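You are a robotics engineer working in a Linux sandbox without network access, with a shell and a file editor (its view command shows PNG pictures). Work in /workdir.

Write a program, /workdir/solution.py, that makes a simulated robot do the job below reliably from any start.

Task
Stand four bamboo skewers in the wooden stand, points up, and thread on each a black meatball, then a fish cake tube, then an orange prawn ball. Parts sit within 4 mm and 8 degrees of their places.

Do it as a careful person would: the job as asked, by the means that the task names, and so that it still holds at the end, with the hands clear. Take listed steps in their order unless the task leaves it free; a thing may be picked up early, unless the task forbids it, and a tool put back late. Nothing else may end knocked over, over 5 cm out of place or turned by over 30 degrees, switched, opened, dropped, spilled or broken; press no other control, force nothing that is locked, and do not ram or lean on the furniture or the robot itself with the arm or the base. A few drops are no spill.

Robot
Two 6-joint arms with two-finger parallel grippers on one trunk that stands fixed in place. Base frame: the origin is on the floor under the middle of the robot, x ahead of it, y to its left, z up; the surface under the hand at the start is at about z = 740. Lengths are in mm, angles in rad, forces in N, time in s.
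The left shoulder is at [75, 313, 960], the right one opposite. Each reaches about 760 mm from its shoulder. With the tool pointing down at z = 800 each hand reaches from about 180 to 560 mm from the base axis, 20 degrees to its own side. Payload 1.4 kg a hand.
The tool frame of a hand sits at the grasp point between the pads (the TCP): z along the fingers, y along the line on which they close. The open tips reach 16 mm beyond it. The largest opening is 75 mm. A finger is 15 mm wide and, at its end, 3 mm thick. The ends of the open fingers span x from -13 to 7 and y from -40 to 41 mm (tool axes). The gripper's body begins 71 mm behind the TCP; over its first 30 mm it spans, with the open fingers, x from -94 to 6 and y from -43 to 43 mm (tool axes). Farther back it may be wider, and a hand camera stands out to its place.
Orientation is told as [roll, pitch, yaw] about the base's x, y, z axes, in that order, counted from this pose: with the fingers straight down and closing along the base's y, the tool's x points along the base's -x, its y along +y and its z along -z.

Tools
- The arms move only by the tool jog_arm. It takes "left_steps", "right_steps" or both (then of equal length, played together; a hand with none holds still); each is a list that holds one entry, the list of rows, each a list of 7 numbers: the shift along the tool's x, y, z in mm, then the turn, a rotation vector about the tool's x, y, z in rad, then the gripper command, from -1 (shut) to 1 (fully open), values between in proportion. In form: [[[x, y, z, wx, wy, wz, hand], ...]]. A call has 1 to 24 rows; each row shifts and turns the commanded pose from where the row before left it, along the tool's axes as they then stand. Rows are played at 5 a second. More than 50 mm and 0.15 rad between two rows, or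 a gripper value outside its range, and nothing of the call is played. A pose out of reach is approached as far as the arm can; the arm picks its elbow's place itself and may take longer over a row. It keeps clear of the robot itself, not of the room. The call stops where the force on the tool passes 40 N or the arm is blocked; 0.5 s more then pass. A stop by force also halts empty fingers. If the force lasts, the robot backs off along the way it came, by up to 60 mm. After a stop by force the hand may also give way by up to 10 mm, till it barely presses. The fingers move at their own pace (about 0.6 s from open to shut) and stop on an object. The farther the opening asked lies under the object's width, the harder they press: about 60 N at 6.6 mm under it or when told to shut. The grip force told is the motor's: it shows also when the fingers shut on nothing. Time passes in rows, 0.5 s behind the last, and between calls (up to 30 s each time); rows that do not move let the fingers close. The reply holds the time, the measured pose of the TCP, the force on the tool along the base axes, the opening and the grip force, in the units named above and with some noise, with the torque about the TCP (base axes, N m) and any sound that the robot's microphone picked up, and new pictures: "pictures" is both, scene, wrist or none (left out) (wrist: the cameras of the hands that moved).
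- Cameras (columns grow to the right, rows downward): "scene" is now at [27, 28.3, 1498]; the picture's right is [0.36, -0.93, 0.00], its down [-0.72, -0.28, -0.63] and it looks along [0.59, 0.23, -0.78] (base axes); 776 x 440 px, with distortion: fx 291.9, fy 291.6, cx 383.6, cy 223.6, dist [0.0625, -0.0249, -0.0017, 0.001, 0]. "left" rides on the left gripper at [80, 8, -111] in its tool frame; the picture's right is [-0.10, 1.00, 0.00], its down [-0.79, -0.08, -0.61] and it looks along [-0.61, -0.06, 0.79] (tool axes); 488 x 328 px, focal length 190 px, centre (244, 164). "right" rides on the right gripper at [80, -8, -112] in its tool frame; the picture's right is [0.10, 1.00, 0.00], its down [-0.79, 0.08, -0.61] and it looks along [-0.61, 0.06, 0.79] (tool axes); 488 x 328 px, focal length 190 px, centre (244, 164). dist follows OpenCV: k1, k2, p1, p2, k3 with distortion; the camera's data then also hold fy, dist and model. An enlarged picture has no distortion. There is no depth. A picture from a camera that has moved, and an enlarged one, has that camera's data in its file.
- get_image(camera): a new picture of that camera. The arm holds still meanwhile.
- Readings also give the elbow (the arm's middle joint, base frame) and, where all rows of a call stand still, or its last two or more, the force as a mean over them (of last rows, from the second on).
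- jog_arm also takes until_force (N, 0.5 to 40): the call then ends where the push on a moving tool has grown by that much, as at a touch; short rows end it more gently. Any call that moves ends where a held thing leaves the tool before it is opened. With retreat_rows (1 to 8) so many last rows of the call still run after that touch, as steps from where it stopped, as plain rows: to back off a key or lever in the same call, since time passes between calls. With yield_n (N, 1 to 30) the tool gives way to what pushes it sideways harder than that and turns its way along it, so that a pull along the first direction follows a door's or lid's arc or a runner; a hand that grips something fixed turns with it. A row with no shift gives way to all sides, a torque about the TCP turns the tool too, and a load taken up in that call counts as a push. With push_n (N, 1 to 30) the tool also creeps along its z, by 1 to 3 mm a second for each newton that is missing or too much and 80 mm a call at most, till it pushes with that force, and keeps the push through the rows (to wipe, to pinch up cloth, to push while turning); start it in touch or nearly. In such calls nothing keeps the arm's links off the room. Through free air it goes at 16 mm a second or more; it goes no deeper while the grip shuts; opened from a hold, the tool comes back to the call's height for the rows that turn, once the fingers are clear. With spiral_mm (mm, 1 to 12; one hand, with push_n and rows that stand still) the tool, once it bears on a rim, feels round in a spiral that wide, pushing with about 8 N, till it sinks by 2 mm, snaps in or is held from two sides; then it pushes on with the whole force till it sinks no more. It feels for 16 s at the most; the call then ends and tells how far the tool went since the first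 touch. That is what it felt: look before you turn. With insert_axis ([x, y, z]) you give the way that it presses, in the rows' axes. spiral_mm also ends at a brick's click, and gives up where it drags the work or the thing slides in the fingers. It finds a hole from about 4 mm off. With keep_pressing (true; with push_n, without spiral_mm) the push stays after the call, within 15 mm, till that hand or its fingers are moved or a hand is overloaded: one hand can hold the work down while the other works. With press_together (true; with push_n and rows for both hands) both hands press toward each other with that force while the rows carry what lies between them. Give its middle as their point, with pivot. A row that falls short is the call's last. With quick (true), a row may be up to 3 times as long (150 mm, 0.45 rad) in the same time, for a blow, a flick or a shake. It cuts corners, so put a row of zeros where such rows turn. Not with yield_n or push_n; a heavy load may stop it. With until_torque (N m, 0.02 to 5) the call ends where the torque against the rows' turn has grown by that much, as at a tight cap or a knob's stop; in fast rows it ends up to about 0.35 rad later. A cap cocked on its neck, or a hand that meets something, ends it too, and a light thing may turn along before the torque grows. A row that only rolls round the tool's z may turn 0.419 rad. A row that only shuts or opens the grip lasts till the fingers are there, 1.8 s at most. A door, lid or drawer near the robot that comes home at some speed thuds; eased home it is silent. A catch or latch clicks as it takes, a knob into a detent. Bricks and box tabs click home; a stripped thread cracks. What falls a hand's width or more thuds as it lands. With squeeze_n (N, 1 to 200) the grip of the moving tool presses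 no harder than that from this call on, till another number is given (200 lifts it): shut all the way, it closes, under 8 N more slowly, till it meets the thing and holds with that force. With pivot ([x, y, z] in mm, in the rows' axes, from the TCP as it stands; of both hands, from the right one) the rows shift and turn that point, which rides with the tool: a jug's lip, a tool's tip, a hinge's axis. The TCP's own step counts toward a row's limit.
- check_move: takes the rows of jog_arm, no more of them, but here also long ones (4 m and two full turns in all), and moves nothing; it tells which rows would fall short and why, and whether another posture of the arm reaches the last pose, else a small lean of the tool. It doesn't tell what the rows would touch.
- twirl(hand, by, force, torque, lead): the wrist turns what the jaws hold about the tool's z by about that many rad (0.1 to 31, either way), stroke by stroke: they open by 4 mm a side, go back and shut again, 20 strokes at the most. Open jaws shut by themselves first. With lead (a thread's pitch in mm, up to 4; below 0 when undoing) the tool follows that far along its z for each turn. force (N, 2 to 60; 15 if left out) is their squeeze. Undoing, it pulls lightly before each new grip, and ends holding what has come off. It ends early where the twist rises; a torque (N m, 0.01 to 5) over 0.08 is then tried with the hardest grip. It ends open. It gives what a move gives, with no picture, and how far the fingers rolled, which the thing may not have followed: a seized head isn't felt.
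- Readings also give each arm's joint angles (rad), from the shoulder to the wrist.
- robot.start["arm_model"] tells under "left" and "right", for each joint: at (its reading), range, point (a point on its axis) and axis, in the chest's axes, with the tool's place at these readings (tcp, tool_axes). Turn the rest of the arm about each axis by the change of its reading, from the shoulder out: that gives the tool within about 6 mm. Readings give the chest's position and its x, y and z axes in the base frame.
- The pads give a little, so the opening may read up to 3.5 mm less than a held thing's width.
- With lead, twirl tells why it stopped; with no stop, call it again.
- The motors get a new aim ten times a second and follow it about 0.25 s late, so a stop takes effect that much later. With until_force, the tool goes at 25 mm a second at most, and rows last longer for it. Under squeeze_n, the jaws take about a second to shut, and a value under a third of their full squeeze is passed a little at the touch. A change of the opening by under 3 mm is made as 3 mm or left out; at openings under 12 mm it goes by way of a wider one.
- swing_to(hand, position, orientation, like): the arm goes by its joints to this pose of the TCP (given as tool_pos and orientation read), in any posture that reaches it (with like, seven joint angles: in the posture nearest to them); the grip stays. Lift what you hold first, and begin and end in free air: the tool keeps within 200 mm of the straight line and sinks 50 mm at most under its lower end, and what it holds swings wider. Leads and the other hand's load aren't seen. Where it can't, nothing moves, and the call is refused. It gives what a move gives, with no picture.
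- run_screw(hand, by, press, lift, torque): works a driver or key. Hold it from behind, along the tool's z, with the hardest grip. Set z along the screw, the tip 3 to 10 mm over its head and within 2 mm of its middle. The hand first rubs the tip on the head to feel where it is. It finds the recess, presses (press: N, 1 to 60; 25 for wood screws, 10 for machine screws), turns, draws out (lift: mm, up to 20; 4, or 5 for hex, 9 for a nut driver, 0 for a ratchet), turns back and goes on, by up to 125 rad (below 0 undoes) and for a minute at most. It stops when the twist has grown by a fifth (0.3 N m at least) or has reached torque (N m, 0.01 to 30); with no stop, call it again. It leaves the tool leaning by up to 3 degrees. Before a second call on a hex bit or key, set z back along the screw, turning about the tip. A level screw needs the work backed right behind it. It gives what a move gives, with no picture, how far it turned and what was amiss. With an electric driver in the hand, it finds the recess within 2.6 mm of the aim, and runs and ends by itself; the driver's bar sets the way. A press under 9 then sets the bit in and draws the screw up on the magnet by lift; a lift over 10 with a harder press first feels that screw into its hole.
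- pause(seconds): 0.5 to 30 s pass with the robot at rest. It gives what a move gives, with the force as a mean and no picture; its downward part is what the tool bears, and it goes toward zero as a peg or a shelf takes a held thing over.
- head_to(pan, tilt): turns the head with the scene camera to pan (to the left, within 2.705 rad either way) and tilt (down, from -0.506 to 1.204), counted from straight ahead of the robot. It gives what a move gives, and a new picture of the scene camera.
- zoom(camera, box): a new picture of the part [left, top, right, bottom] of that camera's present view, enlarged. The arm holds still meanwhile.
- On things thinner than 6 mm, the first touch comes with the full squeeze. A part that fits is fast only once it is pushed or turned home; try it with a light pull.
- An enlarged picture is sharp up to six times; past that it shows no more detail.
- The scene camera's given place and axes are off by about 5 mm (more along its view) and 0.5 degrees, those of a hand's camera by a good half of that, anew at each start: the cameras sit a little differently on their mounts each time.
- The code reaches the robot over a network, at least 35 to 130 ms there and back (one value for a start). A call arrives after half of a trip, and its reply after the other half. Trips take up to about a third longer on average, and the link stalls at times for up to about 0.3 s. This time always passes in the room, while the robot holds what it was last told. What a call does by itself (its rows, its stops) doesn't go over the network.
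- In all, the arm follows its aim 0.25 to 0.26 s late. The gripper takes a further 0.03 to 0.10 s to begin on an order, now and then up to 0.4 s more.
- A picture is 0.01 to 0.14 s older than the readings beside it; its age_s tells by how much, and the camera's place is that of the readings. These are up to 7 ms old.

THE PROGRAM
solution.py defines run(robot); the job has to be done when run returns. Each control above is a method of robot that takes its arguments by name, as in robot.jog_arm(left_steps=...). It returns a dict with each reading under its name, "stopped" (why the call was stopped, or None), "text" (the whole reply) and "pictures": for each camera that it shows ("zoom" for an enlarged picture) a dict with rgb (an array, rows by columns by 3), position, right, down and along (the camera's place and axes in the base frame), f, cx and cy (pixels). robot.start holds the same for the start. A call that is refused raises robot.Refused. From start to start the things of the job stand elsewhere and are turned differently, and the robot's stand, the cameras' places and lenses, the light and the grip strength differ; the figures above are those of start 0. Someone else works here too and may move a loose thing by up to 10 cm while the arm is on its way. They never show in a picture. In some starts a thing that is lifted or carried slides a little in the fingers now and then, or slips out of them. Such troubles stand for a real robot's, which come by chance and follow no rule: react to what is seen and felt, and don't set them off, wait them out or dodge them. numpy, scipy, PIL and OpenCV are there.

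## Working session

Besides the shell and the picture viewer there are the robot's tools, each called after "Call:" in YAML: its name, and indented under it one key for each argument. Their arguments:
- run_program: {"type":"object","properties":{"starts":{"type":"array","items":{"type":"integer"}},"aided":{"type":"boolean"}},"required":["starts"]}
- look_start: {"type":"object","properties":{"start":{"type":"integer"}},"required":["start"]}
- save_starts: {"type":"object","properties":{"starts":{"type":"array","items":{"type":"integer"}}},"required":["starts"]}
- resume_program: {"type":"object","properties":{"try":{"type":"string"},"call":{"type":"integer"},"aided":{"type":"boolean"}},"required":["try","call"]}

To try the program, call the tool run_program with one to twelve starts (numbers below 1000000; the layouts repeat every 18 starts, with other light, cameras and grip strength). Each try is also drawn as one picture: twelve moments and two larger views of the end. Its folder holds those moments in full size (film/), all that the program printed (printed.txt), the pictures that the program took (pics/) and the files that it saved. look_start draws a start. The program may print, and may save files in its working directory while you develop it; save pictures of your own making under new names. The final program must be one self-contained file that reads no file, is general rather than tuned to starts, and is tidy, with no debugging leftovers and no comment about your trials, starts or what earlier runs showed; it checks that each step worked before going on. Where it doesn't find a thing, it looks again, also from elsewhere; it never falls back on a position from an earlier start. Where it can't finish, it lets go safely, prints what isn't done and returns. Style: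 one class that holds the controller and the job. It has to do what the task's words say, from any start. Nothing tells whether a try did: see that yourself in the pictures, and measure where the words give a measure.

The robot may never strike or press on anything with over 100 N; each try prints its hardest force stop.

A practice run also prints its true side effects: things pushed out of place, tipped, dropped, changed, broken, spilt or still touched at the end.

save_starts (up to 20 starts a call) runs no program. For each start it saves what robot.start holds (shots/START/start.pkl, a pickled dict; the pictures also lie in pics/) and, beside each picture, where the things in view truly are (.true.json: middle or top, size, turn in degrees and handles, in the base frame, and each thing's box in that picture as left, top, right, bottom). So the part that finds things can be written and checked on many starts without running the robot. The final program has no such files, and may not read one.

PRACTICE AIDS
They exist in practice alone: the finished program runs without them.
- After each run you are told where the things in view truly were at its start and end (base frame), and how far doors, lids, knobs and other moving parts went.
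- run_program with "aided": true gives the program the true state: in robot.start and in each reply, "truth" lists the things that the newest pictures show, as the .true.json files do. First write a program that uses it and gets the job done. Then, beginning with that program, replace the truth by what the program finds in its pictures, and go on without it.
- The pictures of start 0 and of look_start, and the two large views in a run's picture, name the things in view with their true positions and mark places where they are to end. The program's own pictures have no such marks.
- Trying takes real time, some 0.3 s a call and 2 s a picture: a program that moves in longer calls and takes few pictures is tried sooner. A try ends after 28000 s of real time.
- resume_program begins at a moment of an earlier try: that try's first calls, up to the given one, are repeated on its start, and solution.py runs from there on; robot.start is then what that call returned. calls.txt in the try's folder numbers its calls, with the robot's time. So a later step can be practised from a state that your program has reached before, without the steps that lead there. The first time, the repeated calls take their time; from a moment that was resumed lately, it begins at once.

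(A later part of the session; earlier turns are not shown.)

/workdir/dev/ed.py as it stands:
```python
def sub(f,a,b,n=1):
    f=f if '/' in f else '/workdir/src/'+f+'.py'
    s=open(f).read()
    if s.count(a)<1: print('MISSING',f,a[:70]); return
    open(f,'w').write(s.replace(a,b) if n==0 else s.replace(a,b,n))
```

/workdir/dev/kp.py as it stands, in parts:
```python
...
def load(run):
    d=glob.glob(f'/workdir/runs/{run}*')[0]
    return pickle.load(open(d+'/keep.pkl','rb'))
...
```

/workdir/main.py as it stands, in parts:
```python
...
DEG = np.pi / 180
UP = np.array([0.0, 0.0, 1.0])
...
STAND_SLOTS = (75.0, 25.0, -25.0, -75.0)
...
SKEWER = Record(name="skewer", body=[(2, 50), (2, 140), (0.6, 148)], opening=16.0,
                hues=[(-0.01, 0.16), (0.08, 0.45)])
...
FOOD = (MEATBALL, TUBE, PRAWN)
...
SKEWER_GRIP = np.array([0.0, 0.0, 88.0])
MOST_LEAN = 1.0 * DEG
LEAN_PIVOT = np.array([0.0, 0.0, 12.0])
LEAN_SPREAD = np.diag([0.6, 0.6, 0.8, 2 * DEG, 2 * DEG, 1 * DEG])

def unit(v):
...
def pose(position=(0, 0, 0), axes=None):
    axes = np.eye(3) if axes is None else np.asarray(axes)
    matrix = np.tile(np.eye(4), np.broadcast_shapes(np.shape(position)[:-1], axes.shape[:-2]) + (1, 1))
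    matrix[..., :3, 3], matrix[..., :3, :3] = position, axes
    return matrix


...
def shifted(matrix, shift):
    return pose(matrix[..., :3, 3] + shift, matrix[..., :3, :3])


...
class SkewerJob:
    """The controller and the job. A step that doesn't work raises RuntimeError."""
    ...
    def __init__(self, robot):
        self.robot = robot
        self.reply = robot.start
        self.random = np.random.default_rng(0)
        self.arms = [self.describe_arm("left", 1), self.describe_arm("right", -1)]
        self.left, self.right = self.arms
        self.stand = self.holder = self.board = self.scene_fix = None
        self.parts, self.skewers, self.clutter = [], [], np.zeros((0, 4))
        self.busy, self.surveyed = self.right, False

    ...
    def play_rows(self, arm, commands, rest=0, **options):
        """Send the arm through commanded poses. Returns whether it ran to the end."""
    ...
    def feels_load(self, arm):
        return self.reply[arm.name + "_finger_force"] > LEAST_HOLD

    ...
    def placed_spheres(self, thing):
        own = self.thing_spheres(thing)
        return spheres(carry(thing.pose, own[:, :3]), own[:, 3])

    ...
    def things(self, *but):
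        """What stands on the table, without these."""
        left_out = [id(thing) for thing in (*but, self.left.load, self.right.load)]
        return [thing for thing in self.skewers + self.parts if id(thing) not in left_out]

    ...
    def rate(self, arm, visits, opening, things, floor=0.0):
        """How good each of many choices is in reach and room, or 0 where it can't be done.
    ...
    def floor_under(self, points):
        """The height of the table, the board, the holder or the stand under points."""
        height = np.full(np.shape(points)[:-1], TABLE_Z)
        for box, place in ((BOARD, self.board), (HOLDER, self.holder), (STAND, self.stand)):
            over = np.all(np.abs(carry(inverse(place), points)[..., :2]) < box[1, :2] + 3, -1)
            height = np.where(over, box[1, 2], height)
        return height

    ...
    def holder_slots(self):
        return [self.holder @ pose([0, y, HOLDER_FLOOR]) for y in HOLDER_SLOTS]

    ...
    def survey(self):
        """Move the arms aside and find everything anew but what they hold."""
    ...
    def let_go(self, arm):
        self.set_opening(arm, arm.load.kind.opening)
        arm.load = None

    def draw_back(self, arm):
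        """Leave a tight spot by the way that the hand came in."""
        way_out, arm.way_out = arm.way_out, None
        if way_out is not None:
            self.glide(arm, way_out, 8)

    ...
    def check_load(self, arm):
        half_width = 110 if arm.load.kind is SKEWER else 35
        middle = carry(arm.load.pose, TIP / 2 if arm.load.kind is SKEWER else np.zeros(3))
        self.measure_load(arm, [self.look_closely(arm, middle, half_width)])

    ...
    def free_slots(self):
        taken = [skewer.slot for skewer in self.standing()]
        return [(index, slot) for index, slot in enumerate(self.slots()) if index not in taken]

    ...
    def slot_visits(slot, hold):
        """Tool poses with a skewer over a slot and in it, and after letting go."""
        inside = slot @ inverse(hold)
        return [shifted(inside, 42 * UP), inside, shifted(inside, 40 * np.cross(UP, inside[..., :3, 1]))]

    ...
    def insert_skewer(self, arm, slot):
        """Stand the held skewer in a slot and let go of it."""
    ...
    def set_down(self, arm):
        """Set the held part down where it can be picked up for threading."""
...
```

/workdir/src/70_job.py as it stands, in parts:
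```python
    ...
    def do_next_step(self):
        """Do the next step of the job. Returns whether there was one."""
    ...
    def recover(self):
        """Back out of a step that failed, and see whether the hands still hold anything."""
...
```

```bash
cd /workdir && cat src/60_handle.py; 
```

```text
    # ------------------------------------------------------------------ gripping and letting go

    def approach(self, arm, thing, point, axes, way_in):
        """Travel to where the hand comes at a point of a thing from, with the other arm watching."""
        self.watch(self.other(arm))
        self.busy = arm
        target = gripping(carry(thing.pose, point) + way_in, axes)
        if abs(arm.width - thing.kind.opening) > 3:
            self.set_opening(arm, thing.kind.opening)
        self.travel(arm, target)
        arm.way_out = target

    def sight(self, arm, thing, point):
        """Find a thing anew in the hand's own picture, so that the two agree. Returns the picture."""
        self.look(arm)
        if thing.kind is SKEWER:
            view = self.look_closely(arm, carry(thing.pose, point), 80)
            place, share = self.fit_thing(thing, [view], np.diag([1.5, 1.5, 1.0, 1.5 * DEG, 1.5 * DEG, 0]), LEAN_PIVOT)
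        else:
            view = self.look_closely(arm, thing.pose[:3, 3], 35)
            place, share = self.fit_thing(thing, [view], np.diag([2.0, 2.0, 1.5, 0, 0, 0]))
        if share < 0.5:
            raise RuntimeError(f"the {thing.kind.name} is no longer where it was seen")
        thing.pose = place
        return view

    def close_on(self, arm, thing, point, axes):
        """Bring the pads about a point of a thing, and grip it gently."""
        self.glide(arm, gripping(carry(thing.pose, point) + 3 * UP, axes))
        self.sight(arm, thing, point)
        if not self.settle(arm, GRASP, carry(thing.pose, point), (2.0, 1.0, 2.0)):
            raise RuntimeError(f"the {arm.name} hand didn't come to rest at the {thing.kind.name}")
        hold = inverse(self.tool(arm)) @ thing.pose
        if not self.grip(arm, thing.kind):
            self.set_opening(arm, thing.kind.opening)
            raise RuntimeError(f"the {arm.name} fingers don't feel the {thing.kind.name}")
        axes = hold[:3, :3] if thing.kind.body is BALL else turn_onto(hold[:3, 2], unit(hold[:3, 2] * [1, 0, 1])) @ hold[:3, :3]
        arm.load, arm.hold = thing, pose(carry(hold, point) * [1, 0, 1] - axes @ point, axes)
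        self.carry_load(arm)

    def let_go(self, arm):
        self.set_opening(arm, arm.load.kind.opening)
        arm.load = None

    def draw_back(self, arm):
        """Leave a tight spot by the way that the hand came in."""
        way_out, arm.way_out = arm.way_out, None
        if way_out is not None:
            self.glide(arm, way_out, 8)

    def close_views(self, arm, point, half_width):
        """A point as the arm's own camera and that of the watching arm see it."""
        self.look(arm)
        return [self.look_closely(eye, point, half_width) for eye in (arm, self.other(arm))]

    def measure_load(self, arm, views):
        """Find how the load sits between the fingers. Returns by how many mm its middle has moved in them."""
        thing, axes = arm.load, self.tool(arm)[:3, :3]
        spread = np.zeros((6, 6))
        spread[:3, :3] = axes * [2.0, 0.8, 2.0]
        if thing.kind is SKEWER:
            spread[3:, 3:] = np.transpose([axes[:, 1] * 3, np.cross(axes[:, 1], thing.pose[:3, 2]), thing.pose[:3, 2] * 3]) * DEG
        elif thing.kind is TUBE:
            spread[3:, 3] = axes[:, 1] * 5 * DEG
        pivot = carry(inverse(arm.hold), GRASP)
        place, share = self.fit_thing(thing, views, spread, pivot)
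        if share < 0.7:
            place, share = max((place, share), self.fit_thing(thing, views, 3 * spread, pivot), key=lambda fit: fit[1])
        if share < 0.45:
            raise RuntimeError(f"the {thing.kind.name} doesn't show in the {arm.name} hand")
        moved = np.linalg.norm(place[:3, 3] - thing.pose[:3, 3])
        thing.pose, arm.hold = place, inverse(self.tool(arm)) @ place
        return moved

    def check_load(self, arm):
        half_width = 110 if arm.load.kind is SKEWER else 35
        middle = carry(arm.load.pose, TIP / 2 if arm.load.kind is SKEWER else np.zeros(3))
        self.measure_load(arm, [self.look_closely(arm, middle, half_width)])

    # ------------------------------------------------------------------ skewers

    def free_slots(self):
        taken = [skewer.slot for skewer in self.standing()]
        return [(index, slot) for index, slot in enumerate(self.slots()) if index not in taken]

    @staticmethod
    def slot_visits(slot, hold):
        """Tool poses with a skewer over a slot and in it, and after letting go."""
        inside = slot @ inverse(hold)
        return [shifted(inside, 42 * UP), inside, shifted(inside, 40 * np.cross(UP, inside[..., :3, 1]))]

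    def fetch_skewer(self):
        """Draw a skewer from the holder with a grip that suits a free slot."""
        grips = tool_axes(np.arange(-50, 61, 5) * DEG, np.arange(30, 56, 5) * DEG).reshape(-1, 3, 3)
        waiting = [skewer for skewer in self.skewers if skewer.slot is None]
        for (_, slot), skewer, arm in product(self.free_slots(), waiting, (self.right, self.left)):
            holds = inverse(gripping(carry(skewer.pose, SKEWER_GRIP), grips)) @ skewer.pose
            visits = self.slot_visits(slot, holds) + self.slot_visits(skewer.pose, holds)
            scores = self.rate(arm, visits, SKEWER.opening, self.things(skewer))
            if scores.max() > 0:
                break
        else:
            raise RuntimeError("no further skewer is within reach")
        axes = grips[scores.argmax()]
        self.approach(arm, skewer, SKEWER_GRIP, axes, 40 * np.cross(UP, axes[:, 1]))
        self.sight(arm, skewer, SKEWER_GRIP)
        self.close_on(arm, skewer, SKEWER_GRIP, axes)
        arm.way_out = shifted(self.tool(arm), 42 * UP)
        self.draw_back(arm)
        self.check_load(arm)

    def insert_skewer(self, arm, slot):
        """Stand the held skewer in a slot and let go of it."""
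        skewer = arm.load
        self.travel(arm, shifted(slot, 50 * UP) @ inverse(arm.hold))
        self.watch(self.other(arm))
        rim = slot[:3, 3] + (STAND[1, 2] - STAND_FLOOR) * UP
        for _ in range(6):
            arm.way_out = shifted(slot, 36 * UP) @ inverse(arm.hold)
            self.glide(arm, arm.way_out, 7)
            self.measure_load(arm, self.close_views(arm, carry(skewer.pose, TIP / 2), 115))
            if np.linalg.norm(difference(skewer.pose, slot)[3:]) > 2.5 * DEG or not self.enter(arm, arm.hold[:3, 3], rim, 6, 0.7):
                continue
            self.measure_load(arm, self.close_views(arm, carry(skewer.pose, TIP / 2), 115))
            if skewer.pose[2, 3] < rim[2] - 2.5 and np.linalg.norm((skewer.pose[:3, 3] - rim)[:2]) < 3:
                break
        else:
            raise RuntimeError("the skewer didn't go into its slot")
        for height in (11, 2):
            self.glide(arm, shifted(slot, height * UP) @ inverse(arm.hold), 4)
        self.settle(arm, carry(arm.hold, SKEWER_GRIP), carry(slot, SKEWER_GRIP) + 1.5 * UP, (1.0, 1.0, 2.0), tries=4)
        self.let_go(arm)
        skewer.pose, arm.way_out = slot, self.slot_visits(slot, arm.hold)[-1]
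        self.draw_back(arm)
        if not self.measure_skewer(skewer, self.close_views(arm, carry(slot, TIP / 2), 115), slot):
            raise RuntimeError("the skewer doesn't show in its slot")

    def stand_skewer(self, arm):
        for index, slot in self.free_slots():
            either_way = slot @ pose(axes=turn([0 * UP, np.pi * UP]))
            scores = self.rate(arm, self.slot_visits(either_way, arm.hold), SKEWER.opening, self.things())
            if scores.max() > 0:
                skewer = arm.load
                self.insert_skewer(arm, either_way[scores.argmax()])
                skewer.slot = index
                return
        raise RuntimeError("no free slot is within reach with the skewer as it is held")

    # ------------------------------------------------------------------ food

    @staticmethod
    def way_in(axes):
        return 45 * UP + 15 * np.cross(UP, axes[..., 1])

    @staticmethod
    def headings(arm, point):
        return bearing(point - arm.points[0]) + np.arange(-84, 85, 12) * DEG

    @staticmethod
    def is_upright(part):
        return abs(part.pose[2, 2]) > np.cos(10 * DEG)

    @staticmethod
    def upright_tilt(axis):
        """The tool's tilt at which a held axis, given in the tool frame, is upright."""
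        return (np.arctan2(axis[..., 0], axis[..., 2]) + 75 * DEG) % np.pi - 75 * DEG

    def rate_grips(self, arm, part, tilts, things):
        """Scores and tool axes of the grips across a part's hole, by tilt and heading."""
        centre = part.pose[:3, 3] + 1.5 * UP
        headings = self.headings(arm, centre) if self.is_upright(part) else bearing(part.pose[:3, 2]) + np.array([0, np.pi])
        grips = tool_axes(headings, tilts)
        visits = [gripping(centre, grips), gripping(centre + self.way_in(grips), grips)]
        return self.rate(arm, visits, FOOD_OPENING, things, centre[2] - 10), grips

    def rate_threading(self, arm, skewer, kind, tilts):
        """Scores and tool axes of the ways to thread a kind of food on a skewer, by tilt and heading."""
        tip = carry(skewer.pose, TIP)
        grips = tool_axes(self.headings(arm, tip)[3:-3], tilts)
        visits = [gripping(tip + height * UP, grips) for height in (38, kind.release - TIP[2])]
        return self.rate(arm, visits, FOOD_OPENING, self.things(skewer, *self.food_on(skewer))), grips

    def rests_flat(self, part):
        """Whether a part stands upright, and not propped against the board's edge."""
        gap = box_distance(BOARD, carry(inverse(self.board), part.pose[:3, 3]))
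        return self.is_upright(part) and (part.pose[2, 3] > BOARD_Z + 8 or gap > part.kind.radius + 1.2)

    def skewers_to_be(self):
        return self.standing() + [Record(kind=SKEWER, pose=slot, slot=index) for index, slot in self.free_slots()]

    def threading_scores(self, skewers, kind=TUBE):
        """For each arm and tilt, how well it can thread on the hardest of these skewers."""
        return [np.min([self.rate_threading(arm, skewer, kind, THREADING_TILTS)[0].max(1) for skewer in skewers], 0) for arm in self.arms]

    def plan_threading(self, part, threading_scores):
        """The best arm and grip for threading a part, with all skewers standing. Its score is 0 if there is none."""
        best = Record(score=0.0)
        for arm, limits in zip(self.arms, threading_scores):
            tilts = THREADING_TILTS[limits > 0]
            if len(tilts) and self.rests_flat(part):
                scores, grips = self.rate_grips(arm, part, tilts, self.things(part) + self.skewers_to_be())
                scores = np.minimum(scores, limits[limits > 0, None]) + 0.05 * scores
                scores *= 1 - 0.2 * np.abs(tilts[:, None] - 35 * DEG) + 0.02 * (arm is self.busy)
                if scores.max() > best.score:
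                    best = Record(score=scores.max(), arm=arm, part=part, axes=grips.reshape(-1, 3, 3)[scores.argmax()])
        return best

    def plan_moving(self, part):
        """The best arm and grip for setting a part down upright elsewhere. Its score is 0 if there is none."""
        best = Record(score=0.0)
        for arm in self.arms:
            scores, grips = self.rate_grips(arm, part, ALL_TILTS, self.things(part))
            needed = self.upright_tilt(part.pose[:3, 2] @ grips)
            scores *= np.exp(-np.maximum(np.abs(needed - 15 * DEG) - 30 * DEG, 0) / (15 * DEG))
            if scores.max() > best.score:
                best = Record(score=scores.max(), arm=arm, part=part, axes=grips.reshape(-1, 3, 3)[scores.argmax()])
        return best

    def fetch_food(self, plan, skewer):
        """Pick a part up for a skewer, or for setting it down again if that is None.

        If a closer look shows its hole to lie otherwise than thought, it is left for a new plan.
        """
        arm, part, axes = plan.arm, plan.part, plan.axes
        point = 1.5 * part.pose[2, :3]
        self.approach(arm, part, point, axes, self.way_in(axes))
        axis = part.pose[:3, 2]
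        self.orient(part, self.sight(arm, part, point))
        if abs(axis @ part.pose[:3, 2]) > np.cos(15 * DEG) or len(part.views) > 4:
            self.close_on(arm, part, 1.5 * part.pose[2, :3], axes)
            arm.bound_for = None if skewer is None else skewer.slot
            self.draw_back(arm)
            self.check_load(arm)
        arm.way_out = None

    def free_spots(self, arm):
        """Level places, the handiest first, with nothing near them."""
        spots = carry(self.board, np.mgrid[-260:100:20, -400:401:20, 0:1].reshape(3, -1).T)
        spots[:, 2] = self.floor_under(spots)
        rings = spots[:, None] + 32 * np.array([turn(UP * angle)[:, 0] for angle in np.arange(8) * np.pi / 4])
        free = np.all(self.floor_under(rings) == spots[:, 2:], 1) & (spots[:, 2] <= BOARD_Z)
        balls = np.vstack([self.clutter, *map(self.placed_spheres, self.things())])
        free &= np.all(cdist(spots, balls[:, :3]) - balls[:, 3] > 45, 1)
        free &= ~self.behind_fixtures(self.scene, spots, 25)
        spots = spots[free]
        cost = np.abs(np.linalg.norm((spots - arm.points[0])[:, :2], axis=1) - 430)
        return spots[np.argsort(cost + 0.3 * np.linalg.norm(spots - self.stand[:3, 3], axis=1))]

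    def plan_setting_down(self, arm):
        """Where the held part can be set down, upright if it can, and the tool's pose for it."""
        part, needed = arm.load, self.upright_tilt(arm.hold[:3, 2])
        tilts = sorted([needed, *ALL_TILTS], key=lambda tilt: abs(tilt - needed) + 9 * (abs(tilt - 12 * DEG) > 45 * DEG))
        threading_scores = self.threading_scores(self.skewers_to_be())
        for tilt, spot in product(tilts[:8], self.free_spots(arm)[:120:4]):
            placed = Record(kind=part.kind, pose=pose(spot + part.kind.half * UP))
            scores, grips = self.rate_grips(arm, placed, tilt, self.things())
            if scores.max() > 0.8 and self.plan_threading(placed, threading_scores).score > 0.8:
                axes = grips[scores.argmax()]
                return pose(placed.pose[:3, 3] + UP - axes @ arm.hold[:3, 3], axes)
        raise RuntimeError(f"there is no place to set the {part.kind.name} down")

    def set_down(self, arm):
        """Set the held part down where it can be picked up for threading."""
        target = self.plan_setting_down(arm)
        self.travel(arm, shifted(target, self.way_in(target[:3, :3])))
        arm.way_out = self.tool(arm)
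        self.look(arm)
        self.check_load(arm)
        self.glide(arm, shifted(target, 5 * UP), 8)
        centre = arm.load.pose[:3, 3]
        rest = np.r_[centre[:2], self.floor_under(centre) + arm.load.kind.half + 0.5]
        self.settle(arm, arm.hold[:3, 3], rest, (4, 4, 1.0), tries=3)
        self.let_go(arm)
        self.draw_back(arm)

    def carrying(self, arm, centre, axis, axes):
        """The tool's pose, with axes near these, at which the held part has this centre and axis."""
        held = axes @ arm.hold[:3, 2]
        axes = turn_onto(held * np.sign(held @ axis), axis) @ axes
        return pose(centre - axes @ arm.hold[:3, 3], axes)

    def sight_threading(self, arm, skewer):
        """Find the held part and the skewer in the same pictures. Returns the part's centre in the skewer's frame."""
        views = self.close_views(arm, carry(skewer.pose, TIP) - 5 * UP, 70)
        self.measure_load(arm, views)
        if not self.measure_skewer(skewer, views, self.slots()[skewer.slot]):
            raise RuntimeError("the skewer is no longer where it was seen")
        return carry(inverse(skewer.pose), arm.load.pose[:3, 3])

    def thread(self, arm, skewer):
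        """Slip the held part over a skewer's point and bring it to its seat. Returns whether it went on."""
        part = arm.load
        scores, grips = self.rate_threading(arm, skewer, part.kind, self.upright_tilt(arm.hold[:3, 2]))
        if scores.max() == 0:
            return False
        axes = grips[scores.argmax()]
        self.travel(arm, self.carrying(arm, carry(skewer.pose, TIP) + 38 * UP, UP, axes))
        self.watch(self.other(arm))
        for _ in range(4):
            arm.way_out = self.carrying(arm, carry(skewer.pose, TIP) + 23 * UP, UP, axes)
            self.glide(arm, arm.way_out, 7)
            self.sight_threading(arm, skewer)
            if abs(part.pose[2, 2]) < np.cos(6 * DEG):
                continue
            mouth = carry(arm.hold, -part.kind.half * np.sign(part.pose[2, 2]) * UP)
            if not self.enter(arm, mouth, carry(skewer.pose, TIP), 11, 1.0):
                continue
            centre = self.sight_threading(arm, skewer)
            if np.linalg.norm(centre[:2]) < 4 and centre[2] < TIP[2] + part.kind.half - 6:
                break
        else:
            self.draw_back(arm)
            return False
        self.glide(arm, self.carrying(arm, carry(skewer.pose, TIP) - 12 * UP, UP, axes), 4)
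        self.seat(arm, skewer, skewer.pose[:3, 3])
        return True

    def seat(self, arm, skewer, foot):
        """Bring the part on a skewer down over a point at the skewer's foot, let go of it and see that it sits."""
        part, slot, axes = arm.load, self.slots()[skewer.slot], self.tool(arm)[:3, :3]
        goal = foot + part.kind.release * UP
        for height in np.linspace(part.pose[2, 3] - goal[2], 0, int(abs(part.pose[2, 3] - goal[2]) / 14) + 2)[1:]:
            self.glide(arm, self.carrying(arm, goal + (height + 1) * UP, UP, axes), 4)
        self.measure_load(arm, self.close_views(arm, part.pose[:3, 3], 50))
        self.settle(arm, arm.hold[:3, 3], goal, (0.7, 0.9, 1.5), tries=5)
        self.let_go(arm)
        part.skewer, part.pose = skewer, skewer.pose @ pose(part.kind.seat * UP)
        arm.way_out = shifted(self.tool(arm), 65 * UP)
        self.draw_back(arm)
        views = self.close_views(arm, carry(slot, 95 * UP), 90)
        self.measure_skewer(skewer, views, slot)
        if not self.is_seated(part, views):
            raise RuntimeError(f"the {part.kind.name} doesn't show in its seat")

    def straighten(self, skewer):
        """Take a full skewer that leans in its slot by its last part, and set it upright with that as a counterweight."""
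        part = max(self.food_on(skewer), key=lambda part: part.kind.seat)
        arm, scores, grips = max(((arm, *self.rate_threading(arm, skewer, part.kind, THREADING_TILTS[2:6])) for arm in self.arms),
                                 key=lambda choice: choice[1].max())
        if scores.max() == 0:
            raise RuntimeError("a skewer that leans is not within reach")
        axes = grips.reshape(-1, 3, 3)[scores.argmax()]
        self.approach(arm, part, np.zeros(3), axes, 65 * UP)
        self.watch(self.other(arm))
        self.sight(arm, part, np.zeros(3))
        self.close_on(arm, part, np.zeros(3), axes)
        part.skewer, arm.bound_for = None, skewer.slot
        self.seat(arm, skewer, skewer.pose[:3, 3] - HOLE_PLAY * unit(skewer.pose[:3, 2] * [1, 1, 0]))
```

```bash
cd /workdir && cat src/70_job.py; cat dev/hooks.py; cat dev/build.sh dev/sum.py
```

```text
    # ------------------------------------------------------------------ the job

    def deliver(self, arm):
        """Bring what an arm holds to its place."""
        if arm.load.kind is SKEWER:
            self.stand_skewer(arm)
            return
        skewers = [skewer for skewer in self.standing()
                   if skewer.slot == arm.bound_for and len(self.food_on(skewer)) == FOOD.index(arm.load.kind)]
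        if not skewers or not self.thread(arm, skewers[0]):
            self.set_down(arm)
            self.survey()

    def move_aside(self, parts):
        """Pick up the first of these parts that can be gripped, to set it down elsewhere. Returns whether one could."""
        for part in parts:
            plan = self.plan_moving(part)
            if plan.score > 0:
                self.fetch_food(plan, None)
                return True
        return False

    def awkward_food(self):
        """The parts that couldn't be threaded from where they lie once the skewers stand."""
        threading_scores = self.threading_scores(self.skewers_to_be())
        return (part for part in self.loose_food() if self.plan_threading(part, threading_scores).score < 0.8)

    def fetch_next_food(self, skewer):
        kind = FOOD[len(self.food_on(skewer))]
        parts = [part for part in self.loose_food() if part.kind is kind]
        if not parts:
            raise RuntimeError(f"no further {kind.name} was found")
        threading_scores = self.threading_scores([skewer], kind)
        plan = max((self.plan_threading(part, threading_scores) for part in parts), key=lambda plan: plan.score)
        if plan.score > 0:
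            self.fetch_food(plan, skewer)
            return
        gaps = cdist([other.pose[:3, 3] for other in self.loose_food()], [part.pose[:3, 3] for part in parts]).min(1)
        if not self.move_aside([self.loose_food()[k] for k in np.argsort(gaps) if gaps[k] < 120]):
            raise RuntimeError(f"no further {kind.name} is within reach")

    def inspect(self):
        """Look at the full stand with all three cameras: every part must be in its seat."""
        middle, views = carry(self.stand, 845 * UP), []
        for arm in (self.busy, self.other(self.busy)):
            self.watch(arm)
        for arm in self.arms:
            self.look(arm)
            views.append(self.look_closely(arm, middle, 140))
        views.append(self.scene_view(middle, 160))
        for skewer in self.standing():
            self.measure_skewer(skewer, views, self.slots()[skewer.slot])
        for part in self.parts:
            if part.skewer is not None and not self.is_seated(part, views):
                raise RuntimeError(f"a {part.kind.name} doesn't show in its seat")

    def do_next_step(self):
        """Do the next step of the job. Returns whether there was one."""
        holding = [arm for arm in self.arms if arm.load is not None]
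        waiting = sorted(self.standing(), key=lambda skewer: (len(self.food_on(skewer)), skewer.slot))
        if not (self.left.calibrated and self.right.calibrated):
            self.calibrate(self.right if self.left.calibrated else self.left)
        elif holding:
            self.deliver(holding[0])
        elif self.free_slots():
            if waiting or not self.move_aside(self.awkward_food()):
                self.fetch_skewer()
        elif len(self.food_on(waiting[0])) < len(FOOD):
            self.fetch_next_food(waiting[0])
        else:
            self.inspect()
            crooked = min(waiting, key=lambda skewer: skewer.pose[2, 2])
            if crooked.pose[2, 2] > np.cos(MOST_LEAN):
                return False
            self.straighten(crooked)
        return True

    def recover(self):
        """Back out of a step that failed, and see whether the hands still hold anything."""
        if self.busy.aim is not None:
            self.busy.shunned.append(self.busy.aim)
        for arm in self.arms:
            self.draw_back(arm)
            if arm.load is not None:
                try:
                    self.check_load(arm)
                except RuntimeError:
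                    arm.load = None

    def run(self):
        troubles = 0
        while troubles < 8:
            try:
                if not self.surveyed:
                    self.recover()
                    self.survey()
                    self.surveyed = True
                if not self.do_next_step():
                    break
            except (RuntimeError, self.robot.Refused) as trouble:
                print(f"Looking again, as {trouble}.")
                troubles, self.surveyed = troubles + 1, False
        self.park()


def run(robot):
    SkewerJob(robot).run()


import pickle, traceback, time as _time, builtins
np.set_printoptions(precision=2, suppress=True, linewidth=220)
KEEP_VIEWS = True
RESUME = None
import io
CONSTS = dict(SKEWER=SKEWER, MEATBALL=MEATBALL, TUBE=TUBE, PRAWN=PRAWN)
class Spy:
    def __init__(s, r): s.r = r; s.start = r.start; s.truth = []; s.Refused = r.Refused; s.calls = 0; s.pics = 0
    def __getattr__(s, n):
        def f(**k):
            out = getattr(s.r, n)(**k); s.calls += 1; s.pics += len(out.get('pictures') or {})
            if out.get('truth') and out.get('pictures'): s.truth = out['truth']
            return out
        return f
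def fmt(x):
    if isinstance(x, Record):
        if hasattr(x, 'side'): return x.name
        if hasattr(x, 'kind'): return '%s%s' % (x.kind.name, np.round(x.pose[:3, 3], 1))
        if hasattr(x, 'body'): return x.name
        if hasattr(x, 'score'): return 'plan(%s %s %.2f)' % (x.arm.name, fmt(x.part), x.score)
        return 'view'
    if isinstance(x, np.ndarray):
        if x.shape == (4, 4): return 'P%s z%s' % (np.round(x[:3, 3], 1), np.round(x[:3, 2], 3))
        if x.size > 8: return 'array'
        return str(x)
    if isinstance(x, (list, tuple)): return '[' + ','.join(map(fmt, x)) + ']'
    if isinstance(x, float): return '%.2f' % x
    return str(x)[:30]
class Dev(SkewerJob):
    depth = 0
    def say(s, *a):
        s.logf.write('%6.1f c%-4d %s%s\n' % (s.reply['clock'], s.robot.calls, ' ' * s.depth, ' '.join(map(str, a)))); s.logf.flush()
    def __init__(s, robot):
        s.logf = open('log.txt', 'w'); s.kept = []; s.W = None
        s.images, s.packs, s.snaps = {}, [], {}
        if RESUME:
            s.robot, s.reply = robot, robot.start; s.restore(*RESUME)
        else: super().__init__(robot)
    def snapshot(s):
        job = s
        class P(pickle.Pickler):
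            def persistent_id(self, o):
                for n, c in CONSTS.items():
                    if o is c: return n
                if isinstance(o, np.ndarray) and o.ndim == 3 and o.size > 100000:
                    if id(o) not in job.images: job.images[id(o)] = (len(job.packs), o); job.packs.append(cv2.imencode('.png', np.clip(o, 0, 255).astype(np.uint8))[1])
                    used.add(id(o)); return job.images[id(o)][0]
        used = set(); f = io.BytesIO()
        P(f).dump({k: v for k, v in vars(s).items() if k not in ('robot', 'logf', 'kept', 'images', 'packs', 'snaps', 'reply')})
        s.images = {k: v for k, v in s.images.items() if k in used}
        s.snaps[s.robot.calls] = f.getvalue()
    def restore(s, run, call):
        snaps, packs = pickle.load(open('/workdir/runs/%s/snaps.pkl' % run, 'rb'))
        class U(pickle.Unpickler):
            def persistent_load(self, n): return CONSTS[n] if isinstance(n, str) else cv2.imdecode(packs[n], cv2.IMREAD_UNCHANGED).astype(np.float32)
        vars(s).update(U(io.BytesIO(snaps[call])).load()); s.robot.calls = call
    def do_next_step(s):
        s.snapshot(); s.say('STEP'); return super().do_next_step()
    def keep(s, tag, **extra):
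        st = {a.name: dict(q=a.q.copy(), read=a.read.copy(), width=a.width, mount=a.mount, errors=a.errors.copy(), play=a.play.copy(), fix=a.tool_fix,
                           load=None if a.load is None else a.load.kind.name, hold=getattr(a, 'hold', None), calibrated=a.calibrated) for a in s.arms}
        things = [(t.kind.name, t.pose.copy()) for t in s.skewers + s.parts]
        s.kept.append(dict(tag=tag, call=s.robot.calls, arms=st, stand=s.stand, holder=s.holder, board=s.board, things=things, truth=s.robot.truth, W=s.world(), **extra))
        return len(s.kept) - 1
    def pack(s, v):
        if not hasattr(v, 'packed'):
            v.packed = cv2.imencode('.png', np.clip(v.rgb, 0, 255).astype(np.uint8))[1]
        return {k: x for k, x in vars(v).items() if k != 'rgb'}
    def world(s):
        if s.stand is None: return None
        if s.W is None and s.scene_fix is not None and s.skewers:
            y0 = min((-40, 60, 110), key=lambda y: abs(y - s.stand[1, 3]))
            s.W = s.stand @ inverse(flat_pose(477, y0, 0))
        return s.W
    def vs_truth(s, kind, place):
        if s.world() is None: return ''
        name = 'bamboo' if kind is SKEWER else kind.name
        p = carry(place, TIP / 2 if kind is SKEWER else np.zeros(3))
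        c = [(carry(s.W, t['centre']), t) for t in s.robot.truth if name in t['name'] and 'centre' in t]
        if not c: return ''
        q, t = min(c, key=lambda c: np.linalg.norm(c[0] - p))
        return 'est-true %s tilt %.1f/%.1f' % (np.round(p - q, 1), np.arccos(min(abs(place[2, 2]), 1)) / DEG, t.get('tilt', -1))
    def fit_thing(s, thing, views, spread, pivot=(0, 0, 0)):
        place, share = super().fit_thing(thing, views, spread, pivot)
        if not getattr(s, 'quiet', False) and (share > 0.3 or s.depth < 1 or not getattr(s, 'surveying', False)):
            n = s.keep('fit', kind=thing.kind.name, before=thing.pose.copy(), place=place, share=share, spread=spread, pivot=np.array(pivot, float),
                       index=[t is thing for t in s.skewers + s.parts], held=[a.name for a in s.arms if a.load is thing], views=[s.pack(v) for v in views] if KEEP_VIEWS else [])
            d = difference(place, thing.pose)
            s.say('fit#%d' % n, thing.kind.name, 'share %.2f' % share, 'moved', d[:3], d[3:] / DEG, s.vs_truth(thing.kind, place))
        return place, share
    def find_skewers(s):
        s.surveying = True; super().find_skewers(); s.surveying = False
    def examine(s, *a):
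        s.quiet = True
        part = super().examine(*a)
        s.quiet = False
        if part is not None: s.say('found', fmt(part), part.pose[:3, 2], s.vs_truth(part.kind, part.pose))
        return part
    def look(s, arm):
        a = s.tool(arm); ok = super().look(arm); e = difference(s.tool(arm), a)
        n = s.keep('look', hand=arm.name, ok=ok, views=[s.pack(arm.whole)] if KEEP_VIEWS and not ok else [])
        s.say('look#%d' % n, arm.name, ok, e[:3], e[3:] / DEG)
        return ok
    def drive(s, arm, path):
        q0 = arm.q.copy(); ok = super().drive(arm, path)
        want = s.chain(arm, np.array(path[-1]))[0]; e = difference(s.chain(arm, arm.q)[0], want)
        s.say('drive', arm.name, len(path), 'dq', np.round((path[-1] - q0) * 1000).astype(int), 'err', np.round((arm.q - path[-1]) * 1000, 1), e[:3], 'F', s.reply[arm.name + '_wrist_force'], 'w', arm.width, s.reply[arm.name + '_finger_force'], s.reply['stopped'] or '')
        return ok
    def verdict(s):
        T = s.robot.r.get_image(camera='scene').get('truth')
        if not T or s.stand is None: return ''
        y0 = min((-40, 60, 110), key=lambda y: abs(y - s.stand[1, 3])); out = []
        for y in STAND_SLOTS:
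            for n, z in (('bamboo', 836), ('meatball', 824), ('tube', 849.5), ('prawn', 875)):
                c = [(np.linalg.norm(np.subtract(t['centre'], [477, y0 + y, z])), min(t['tilt'], 180 - t['tilt'])) for t in T if n in t['name'] and 'centre' in t]
                out.append(min(c) if c else (999, 0))
        out = np.array(out); return 'WORST %.1f mm %d deg' % tuple(out.max(0))
    def set_opening(s, arm, opening, *o):
        super().set_opening(arm, opening, *o)
        s.say('opening', arm.name, '%.1f' % opening, o, '->', arm.width, s.reply[arm.name + '_finger_force'], s.reply['stopped'] or '')
    def take_readings(s, reply):
        super().take_readings(reply)
        t = reply.get('text', '')
        for key in ('sound', 'heard', 'thud', 'slid', 'left the'):
            if key in t: s.say('TEXT', ' | '.join(l for l in t.splitlines() if key in l)[:200]); break
def traced(name):
    inner = getattr(SkewerJob, name)
    def f(s, *a, **k):
        s.say(name, *map(fmt, a)); s.depth += 1
        try:
            r = inner(s, *a, **k)
            if r is not None: s.say('=', fmt(r))
            return r
        except RuntimeError as e:
            if not hasattr(e, 'seen'): e.seen = True; s.say('RAISE', e)
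            raise
        finally: s.depth -= 1
    setattr(Dev, name, f)
for _n in ('survey calibrate travel glide settle enter watch fetch_skewer insert_skewer fetch_food thread set_down close_on let_go sight_threading '
           'recover find_fixtures seat straighten give_up inspect').split():
    if hasattr(SkewerJob, _n): traced(_n)
def run(robot):
    j = Dev(Spy(robot)); t0 = _time.process_time()
    try: j.run()
    except Exception: traceback.print_exc(); j.say(traceback.format_exc())
    finally:
        print(j.verdict(), 'clock %.0f calls %d pics %d cpu %.0f' % (j.reply['clock'], j.robot.calls, j.robot.pics, _time.process_time() - t0))
        pickle.dump(j.kept, open('keep.pkl', 'wb')); pickle.dump((j.snaps, j.packs), open('snaps.pkl', 'wb'))
#!/bin/bash
# build.sh [extra files appended]
cd /workdir; cat src/[0-9]*.py > main.py; cat main.py "$@" > solution.py; python3 -m py_compile solution.py
import sys,re,glob,numpy as np
for run in sys.argv[1:]:
  for d in sorted(glob.glob(f'/workdir/runs/{run}*')):
    L=open(d+'/log.txt').read().splitlines()
    n=lambda k:sum(k in l for l in L)
    slips=[];top=0;held=False
    for l in L:
        if ' thread ' in l or 'insert_skewer' in l or 'set_down' in l: held=True
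        if 'STEP' in l or 'let_go' in l: held=False
        m=re.search(r'(c\d+) +fit#(\d+) (\w+).*moved \[(.*?)\] \[(.*?)\]',l)
        if m and held and (np.linalg.norm([float(x) for x in m[4].split()])>3.0): slips.append(m[1]+m[3][0]+'#'+m[2])
    print(d.split('/')[-1],'straighten',n('straighten'),'thread',n(' thread '),'sights',n('sight_threading'),'setdown',n('set_down'),'TEXT',[re.search(r'c\d+',l)[0] for l in L if 'TEXT' in l],'slips',slips,[re.sub(' +',' ',l)[:90] for l in L if 'RAISE' in l][:4])
```

```bash
cd /workdir && grep -B6 -A6 TEXT runs/028_start29/log.txt | cut -c1-220; grep -B6 -A6 TEXT runs/028_start32/log.txt | cut -c1-220; cat dev/ed.py; ls runs | tail -30
```

```text
 129.4 c105    look#31 left False [-0.01  0.    0.09] [0. 0. 0.]
 129.4 c106    fit#32 meatball share 0.98 moved [ 0.38 -0.01  0.37] [0. 0. 0.] est-true [-1.2  0.5  0.3] tilt 59.3/59.0
 129.4 c106    settle left [-1.   0.   7.5] [335.43 342.51 754.79] [2.00,1.00,2.00]
 130.4 c107     drive left 1 dq [ 0 10  0  0  0  0] err [ 5.4  2.4 -0.3 -2.1  0.8  1.7] [ 0.25 -1.43 -0.62] F [-3.5, 1.7, 1.9] w 39.3 0.1 
 130.4 c107     = True
 131.2 c108    opening left 27.5 () -> 27.3 0.3 
 132.6 c109    TEXT stopped in row 1 (left hand): the held thing left the tool; the commanded pose is now the measured one
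 132.6 c109    opening left 25.2 () -> 24.6 1.1 stopped in row 1 (left hand): the held thing left the tool; the commanded pose is now the measured one
 132.6 c109   glide left P[334.  355.4 806.2] z[-0.09  0.41 -0.91] 8
 134.8 c110    drive left 6 dq [ -53 -154   16  117   13  -52] err [ 1.7 -0.2  4.6 -9.3 -1.3 -3. ] [ 0.32 -0.64 -1.2 ] F [2.9, -1.8, -2.2] w 24.6 1.9 
 134.8 c111   fit#33 meatball share 1.00 moved [-0.16  0.35  0.45] [0. 0. 0.] est-true [-1.1 -0.   0.7] tilt 59.0/59.0
 134.8 c111  STEP
 134.8 c111  set_down left
--
 385.6 c326    look#107 left True [-0.19 -0.24 -0.12] [-0.01  0.06 -0.04]
 385.6 c327    fit#108 meatball share 0.93 moved [-0.18  0.14  0.05] [0. 0. 0.] est-true [-0.5  0.4  0.3] tilt 0.0/0.0
 385.6 c327    settle left [-1.   0.   7.5] [389.41 185.2  763.83] [2.00,1.00,2.00]
 386.9 c328     drive left 1 dq [ 0 10  0  5  6  0] err [ 0.3  3.1 -2.5  8.9  2.2  1.3] [-1.4   0.68 -1.25] F [-0.5, 0.6, 1.8] w 38.5 0.1 
 386.9 c328     = True
 387.9 c329    opening left 27.5 () -> 27.6 0.0 
 388.8 c330    TEXT stopped in row 1 (left hand): the held thing left the tool; the commanded pose is now the measured one
 388.8 c330    opening left 25.5 () -> 24.8 1.1 stopped in row 1 (left hand): the held thing left the tool; the commanded pose is now the measured one
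 388.8 c330   glide left P[370.9 191.6 814.3] z[ 0.54 -0.19 -0.82] 8
 391.2 c331    drive left 7 dq [  -5 -211   31  161   -7   -5] err [-4.6 -3.7 -2.9 12.7 -6.6 -6.6] [-0.83  1.04  0.8 ] F [3.4, -1.6, -2.1] w 24.9 1.2 
 391.2 c332   fit#109 meatball share 1.00 moved [ 0.23 -0.17  0.29] [0. 0. 0.] est-true [-0.5  0.   0.7] tilt 0.9/1.0
 391.2 c332  STEP
 391.2 c332  thread left skewer[472.9 134.9 761.9]
 545.9 c440    look#136 left True [ 0.18 -0.03  0.12] [0.02 0.04 0.02]
 545.9 c441    fit#137 meatball share 1.00 moved [-0.31  0.26  0.13] [0. 0. 0.] est-true [-0.3  0.8  0.5] tilt 0.0/0.0
 545.9 c441    settle left [-1.   0.   7.5] [465.63 143.94 763.97] [2.00,1.00,2.00]
 547.2 c442     drive left 1 dq [0 7 0 0 6 0] err [-1.5  1.  -1.2 -6.5 -4.1 -5.1] [ 1.65 -0.41  0.63] F [-6.1, 1.9, 3.5] w 39.1 0.2 
 547.2 c442     = True
 548.2 c443    opening left 27.5 () -> 27.3 0.4 
 549.5 c444    TEXT stopped in row 1 (left hand): the held thing left the tool; the commanded pose is now the measured one
 549.5 c444    opening left 25.2 () -> 24.6 1.8 stopped in row 1 (left hand): the held thing left the tool; the commanded pose is now the measured one
 549.5 c444   glide left P[447.3 151.1 813.8] z[ 0.6  -0.23 -0.77] 8
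 551.7 c445    drive left 6 dq [  -1 -173   48  127   -2    1] err [-0.4  1.5 -6.   8.9  2.4  3.3] [0.33 0.34 0.14] F [4.1, -1.6, -1.7] w 24.6 1.5 
 551.7 c446   fit#138 meatball share 0.91 moved [-0.49  0.11 -0.52] [0. 0. 0.] est-true [-0.7 -0.1  0. ] tilt 0.3/0.0
 551.7 c446  STEP
 551.7 c446  thread left skewer[470.8  -9.7 762. ]
def sub(f,a,b,n=1):
    f=f if '/' in f else '/workdir/src/'+f+'.py'
    s=open(f).read()
    if s.count(a)<1: print('MISSING',f,a[:70]); return
    open(f,'w').write(s.replace(a,b) if n==0 else s.replace(a,b,n))
016_start16
017_start16
018_start0
018_start16
018_start6
018_start9
019_start0
020_start0
021_start0
022_start0
023_start0
023_start16
024_start0
025_start0
026_start0
026_start16
026_start4
026_start6
027_start19
027_start20
027_start21
027_start23
027_start25
027_start26
028_start26
028_start28
028_start29
028_start30
028_start31
028_start32
```

```bash
cd /workdir && grep -E "fit#(25|38|49|66) " runs/028_start26/log.txt | cut -c1-200; grep -B12 -A8 "fit#25 " runs/028_start26/log.txt | cut -c1-200; cat runs/028_start26/printed.txt | head -30; ls runs/028_start26
```

```text
  95.3 c76    fit#25 skewer share 0.87 moved [-2.72 -3.46  1.05] [ 0.12  0.03 -0.44] est-true [0.3 0.5 0.4] tilt 0.4/0.0
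 141.2 c119   fit#38 skewer share 0.90 moved [-2.19 -2.25  0.75] [-0.31  0.34  1.74] est-true [0.5 1.  0.5] tilt 0.7/1.0
 176.3 c151   fit#49 skewer share 0.87 moved [-3.74 -2.72  1.04] [0.21 0.2  1.88] est-true [-0.2  0.3  0.2] tilt 0.4/1.0
 223.4 c201   fit#66 skewer share 0.92 moved [-2.45 -1.59  0.85] [ 0.48 -0.19  4.07] est-true [ 0.8  0.7 -0.9] tilt 0.4/0.0
  85.9 c69     opening right 0.0 (15.0,) -> 2.5 19.5 
  85.9 c69    glide right P[ 654.3 -245.2  894.8] z[ 0.52  0.64 -0.57] 8
  88.1 c70     drive right 6 dq [ -2 -41 -94 134   1  -1] err [-2.5  5.8 -8.9  1.   4.6 -2.8] [ 1.79 -2.33 -0.61] F [0.7, 1.0, -2.6] w 2.5 19.4 
  88.1 c71    fit#23 skewer share 0.86 moved [1.34 2.23 0.33] [ 0.94 -1.12 -1.29] est-true [3.7 2.5 1.3] tilt 0.5/0.0
  88.1 c71   STEP
  88.1 c71   insert_skewer right P[471.4 133.9 762. ] z[0. 0. 1.]
  88.1 c71    travel right P[467.  127.2 902.8] z[ 0.51  0.65 -0.56]
  93.2 c72     drive right 20 dq [ 825 -286  527 -503  604  589] err [  2.6  -0.2  12.2 -11.   -0.6  -0.6] [-2.08  0.29 -2.98] F [-4.3, -5.4, 0.5] w 2.5 19.4 
  93.2 c72    watch left
  93.2 c72    glide right P[467.  127.2 888.8] z[ 0.51  0.65 -0.56] 7
  94.6 c73     drive right 2 dq [ -6  22  11 -33   0   1] err [ 0.2 -1.4 10.5 -4.9  0.3  3.5] [-1.55 -1.16 -2.58] F [-1.5, -0.2, 2.1] w 2.5 19.7 
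  95.3 c74    look#24 right True [0.79 0.16 0.  ] [-0.27 -0.05 -0.14]
  95.3 c76    fit#25 skewer share 0.87 moved [-2.72 -3.46  1.05] [ 0.12  0.03 -0.44] est-true [0.3 0.5 0.4] tilt 0.4/0.0
  95.3 c76    enter right [72.14  0.38 53.64] [471.36 133.93 787.5 ] 6 0.70
  95.3 c76     settle right [72.14  0.38 53.64] [472.09 134.62 791.  ] [0.70,0.70,1.50] [-120.45 -114.09 -576.53]
  96.8 c77      drive right 1 dq [ -1  27 -16 -22   0   0] err [ 0.8  3.  -3.1  7.4  0.3  0.8] [-0.85 -0.15 -1.76] F [-6.2, -4.8, 0.7] w 2.5 19.0 
  97.9 c78      drive right 1 dq [ 0 -2  0 -6  3  0] err [-1.2  0.5 -1.2 -6.3 -4.5 -0.5] [0.98 0.92 1.31] F [-1.5, -0.4, -3.7] w 2.5 19.5 
  99.1 c79      drive right 1 dq [0 0 0 7 0 0] err [ 0.2 -3.5 -0.5 -5.7  8.6  1.5] [1.99 0.14 3.1 ] F [2.8, 3.2, -1.8] w 2.5 19.4 
 100.3 c80      drive right 1 dq [ 0  3  0  6 -6  0] err [ 0.9 -2.2  1.8 -6.5  1.9  0.3] [0.42 0.76 1.65] F [1.5, 2.0, 1.8] w 2.5 19.3 
 101.2 c81      drive right 1 dq [ 0  2  0  5 -4  0] err [-0.5 -0.9 -1.3 -2.3  3.8 -0.5] [ 1.33 -0.06  1.43] F [-1.8, -2.1, 1.2] w 2.5 19.3 
 102.2 c82      drive right 1 dq [ 0  0  0  4 -4  0] err [-1.7  4.7 -2.3  1.  -8.2 -0.6] [-0.22  0.18 -1.9 ] F [-6.1, -4.6, 0.8] w 2.5 19.6 
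Looking again, as the fish cake tube is no longer where it was seen.
WORST 2.3 mm 2 deg clock 795 calls 707 pics 340 cpu 44
calls.txt
film
film.png
keep.pkl
log.txt
pics
printed.txt
snaps.pkl
solution.py
```

```bash
cd /workdir && python3 - <<'EOF'
import sys; sys.path.insert(0,'dev')
from ed import sub
s=open('src/70_job.py').read()
i=s.index('    def recover(self):')
s=s[:i]+'''    def recover(self):
        """Back out of a step that failed, and see whether the hands still hold anything."""
        if self.busy.aim is not None:
            self.busy.shunned.append(self.busy.aim)
        for arm in self.arms:
            self.draw_back(arm)
            if arm.load is not None and not self.feels_load(arm):
                try:
                    self.check_load(arm)
                except RuntimeError:
                    arm.load = None

    def put_away(self, arm):
        """Empty a hand: food goes on a free spot and a skewer back into the holder."""
        if arm.load is None:
            return
        if arm.load.kind is not SKEWER:
            self.set_down(arm)
            return
        feet = [skewer.pose[:3, 3] for skewer in self.skewers if skewer is not arm.load]
        slots = [slot for slot in self.holder_slots() if np.all(cdist([slot[:3, 3]], np.reshape(feet, (-1, 3))) > 10)]
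        self.insert_skewer(arm, max(slots, key=lambda slot: self.rate(arm, self.slot_visits(slot, arm.hold), SKEWER.opening, self.things())))

    def lower_and_let_go(self, arm):
        """If a hand still holds something, lower it straight down until it touches, and open."""
        if arm.load is not None:
            height = self.placed_spheres(arm.load)[:, 2].min() - self.floor_under(arm.load.pose[:3, 3])
            start = arm.command
            self.play_rows(arm, [shifted(start, -max(height - 15, 0) * UP)], until_force=12)
            self.let_go(arm)
            self.play_rows(arm, [start])

    def finish(self, done):
        """Empty the hands, move them clear, and tell what isn't done."""
        steps = [partial(step, arm) for step in (self.put_away, self.lower_and_let_go) for arm in self.arms]
        for step in [self.recover, *steps, self.park]:
            try:
                step()
            except self.troubles as trouble:
                print(f"While finishing: {trouble}.")
        if done:
            print("All four skewers stand in the stand, each with a meatball, a tube and a prawn ball.")
            return
        missing = [f"{len(self.free_slots())} skewer(s) to stand"]
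        missing += [f"{len(STAND_SLOTS) - sum(part.kind is kind and part.skewer is not None for part in self.parts)} {kind.name}(s) to thread" for kind in FOOD]
        print("Not done:", ", ".join(missing) + ", and the last check.")

    def run(self):
        done, troubles = False, 0
        for _ in range(MOST_STEPS):
            try:
                if not self.surveyed:
                    self.recover()
                    self.survey()
                    self.surveyed = True
                done = not self.do_next_step()
            except self.troubles as trouble:
                print(f"Looking again, as {trouble}.")
                troubles, self.surveyed = troubles + 1, False
            if done or troubles == MOST_TROUBLES:
                break
        self.finish(done)


def run(robot):
    SkewerJob(robot).run()
'''
open('src/70_job.py','w').write(s)
sub('01_const','MOST_LEAN = 1.0 * DEG\n','MOST_LEAN = 1.0 * DEG\nMOST_STEPS = 110\nMOST_TROUBLES = 14\n')
sub('20_arm','        self.reply = robot.start\n','        self.reply = robot.start\n        self.troubles = (RuntimeError, ValueError, robot.Refused)\n')
EOF
grep -n "free_slots\|def standing" src/*.py | head -20; python3 -c "
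import numpy as np; print(np.linalg.LinAlgError.__mro__)"; dev/build.sh dev/hooks.py; grep -c STEP runs/028*/log.txt
```

```text
src/50_ready.py:8:    def standing(self):
src/60_handle.py:83:    def free_slots(self):
src/60_handle.py:97:        for (_, slot), skewer, arm in product(self.free_slots(), waiting, (self.right, self.left)):
src/60_handle.py:140:        for index, slot in self.free_slots():
src/60_handle.py:190:        return self.standing() + [Record(kind=SKEWER, pose=slot, slot=index) for index, slot in self.free_slots()]
src/70_job.py:66:        elif self.free_slots():
src/70_job.py:122:        missing = [f"{len(self.free_slots())} skewer(s) to stand"]
(<class 'numpy.linalg.LinAlgError'>, <class 'ValueError'>, <class 'Exception'>, <class 'BaseException'>, <class 'object'>)
runs/028_start26/log.txt:36
runs/028_start28/log.txt:41
runs/028_start29/log.txt:41
runs/028_start30/log.txt:40
runs/028_start31/log.txt:35
runs/028_start32/log.txt:42
```

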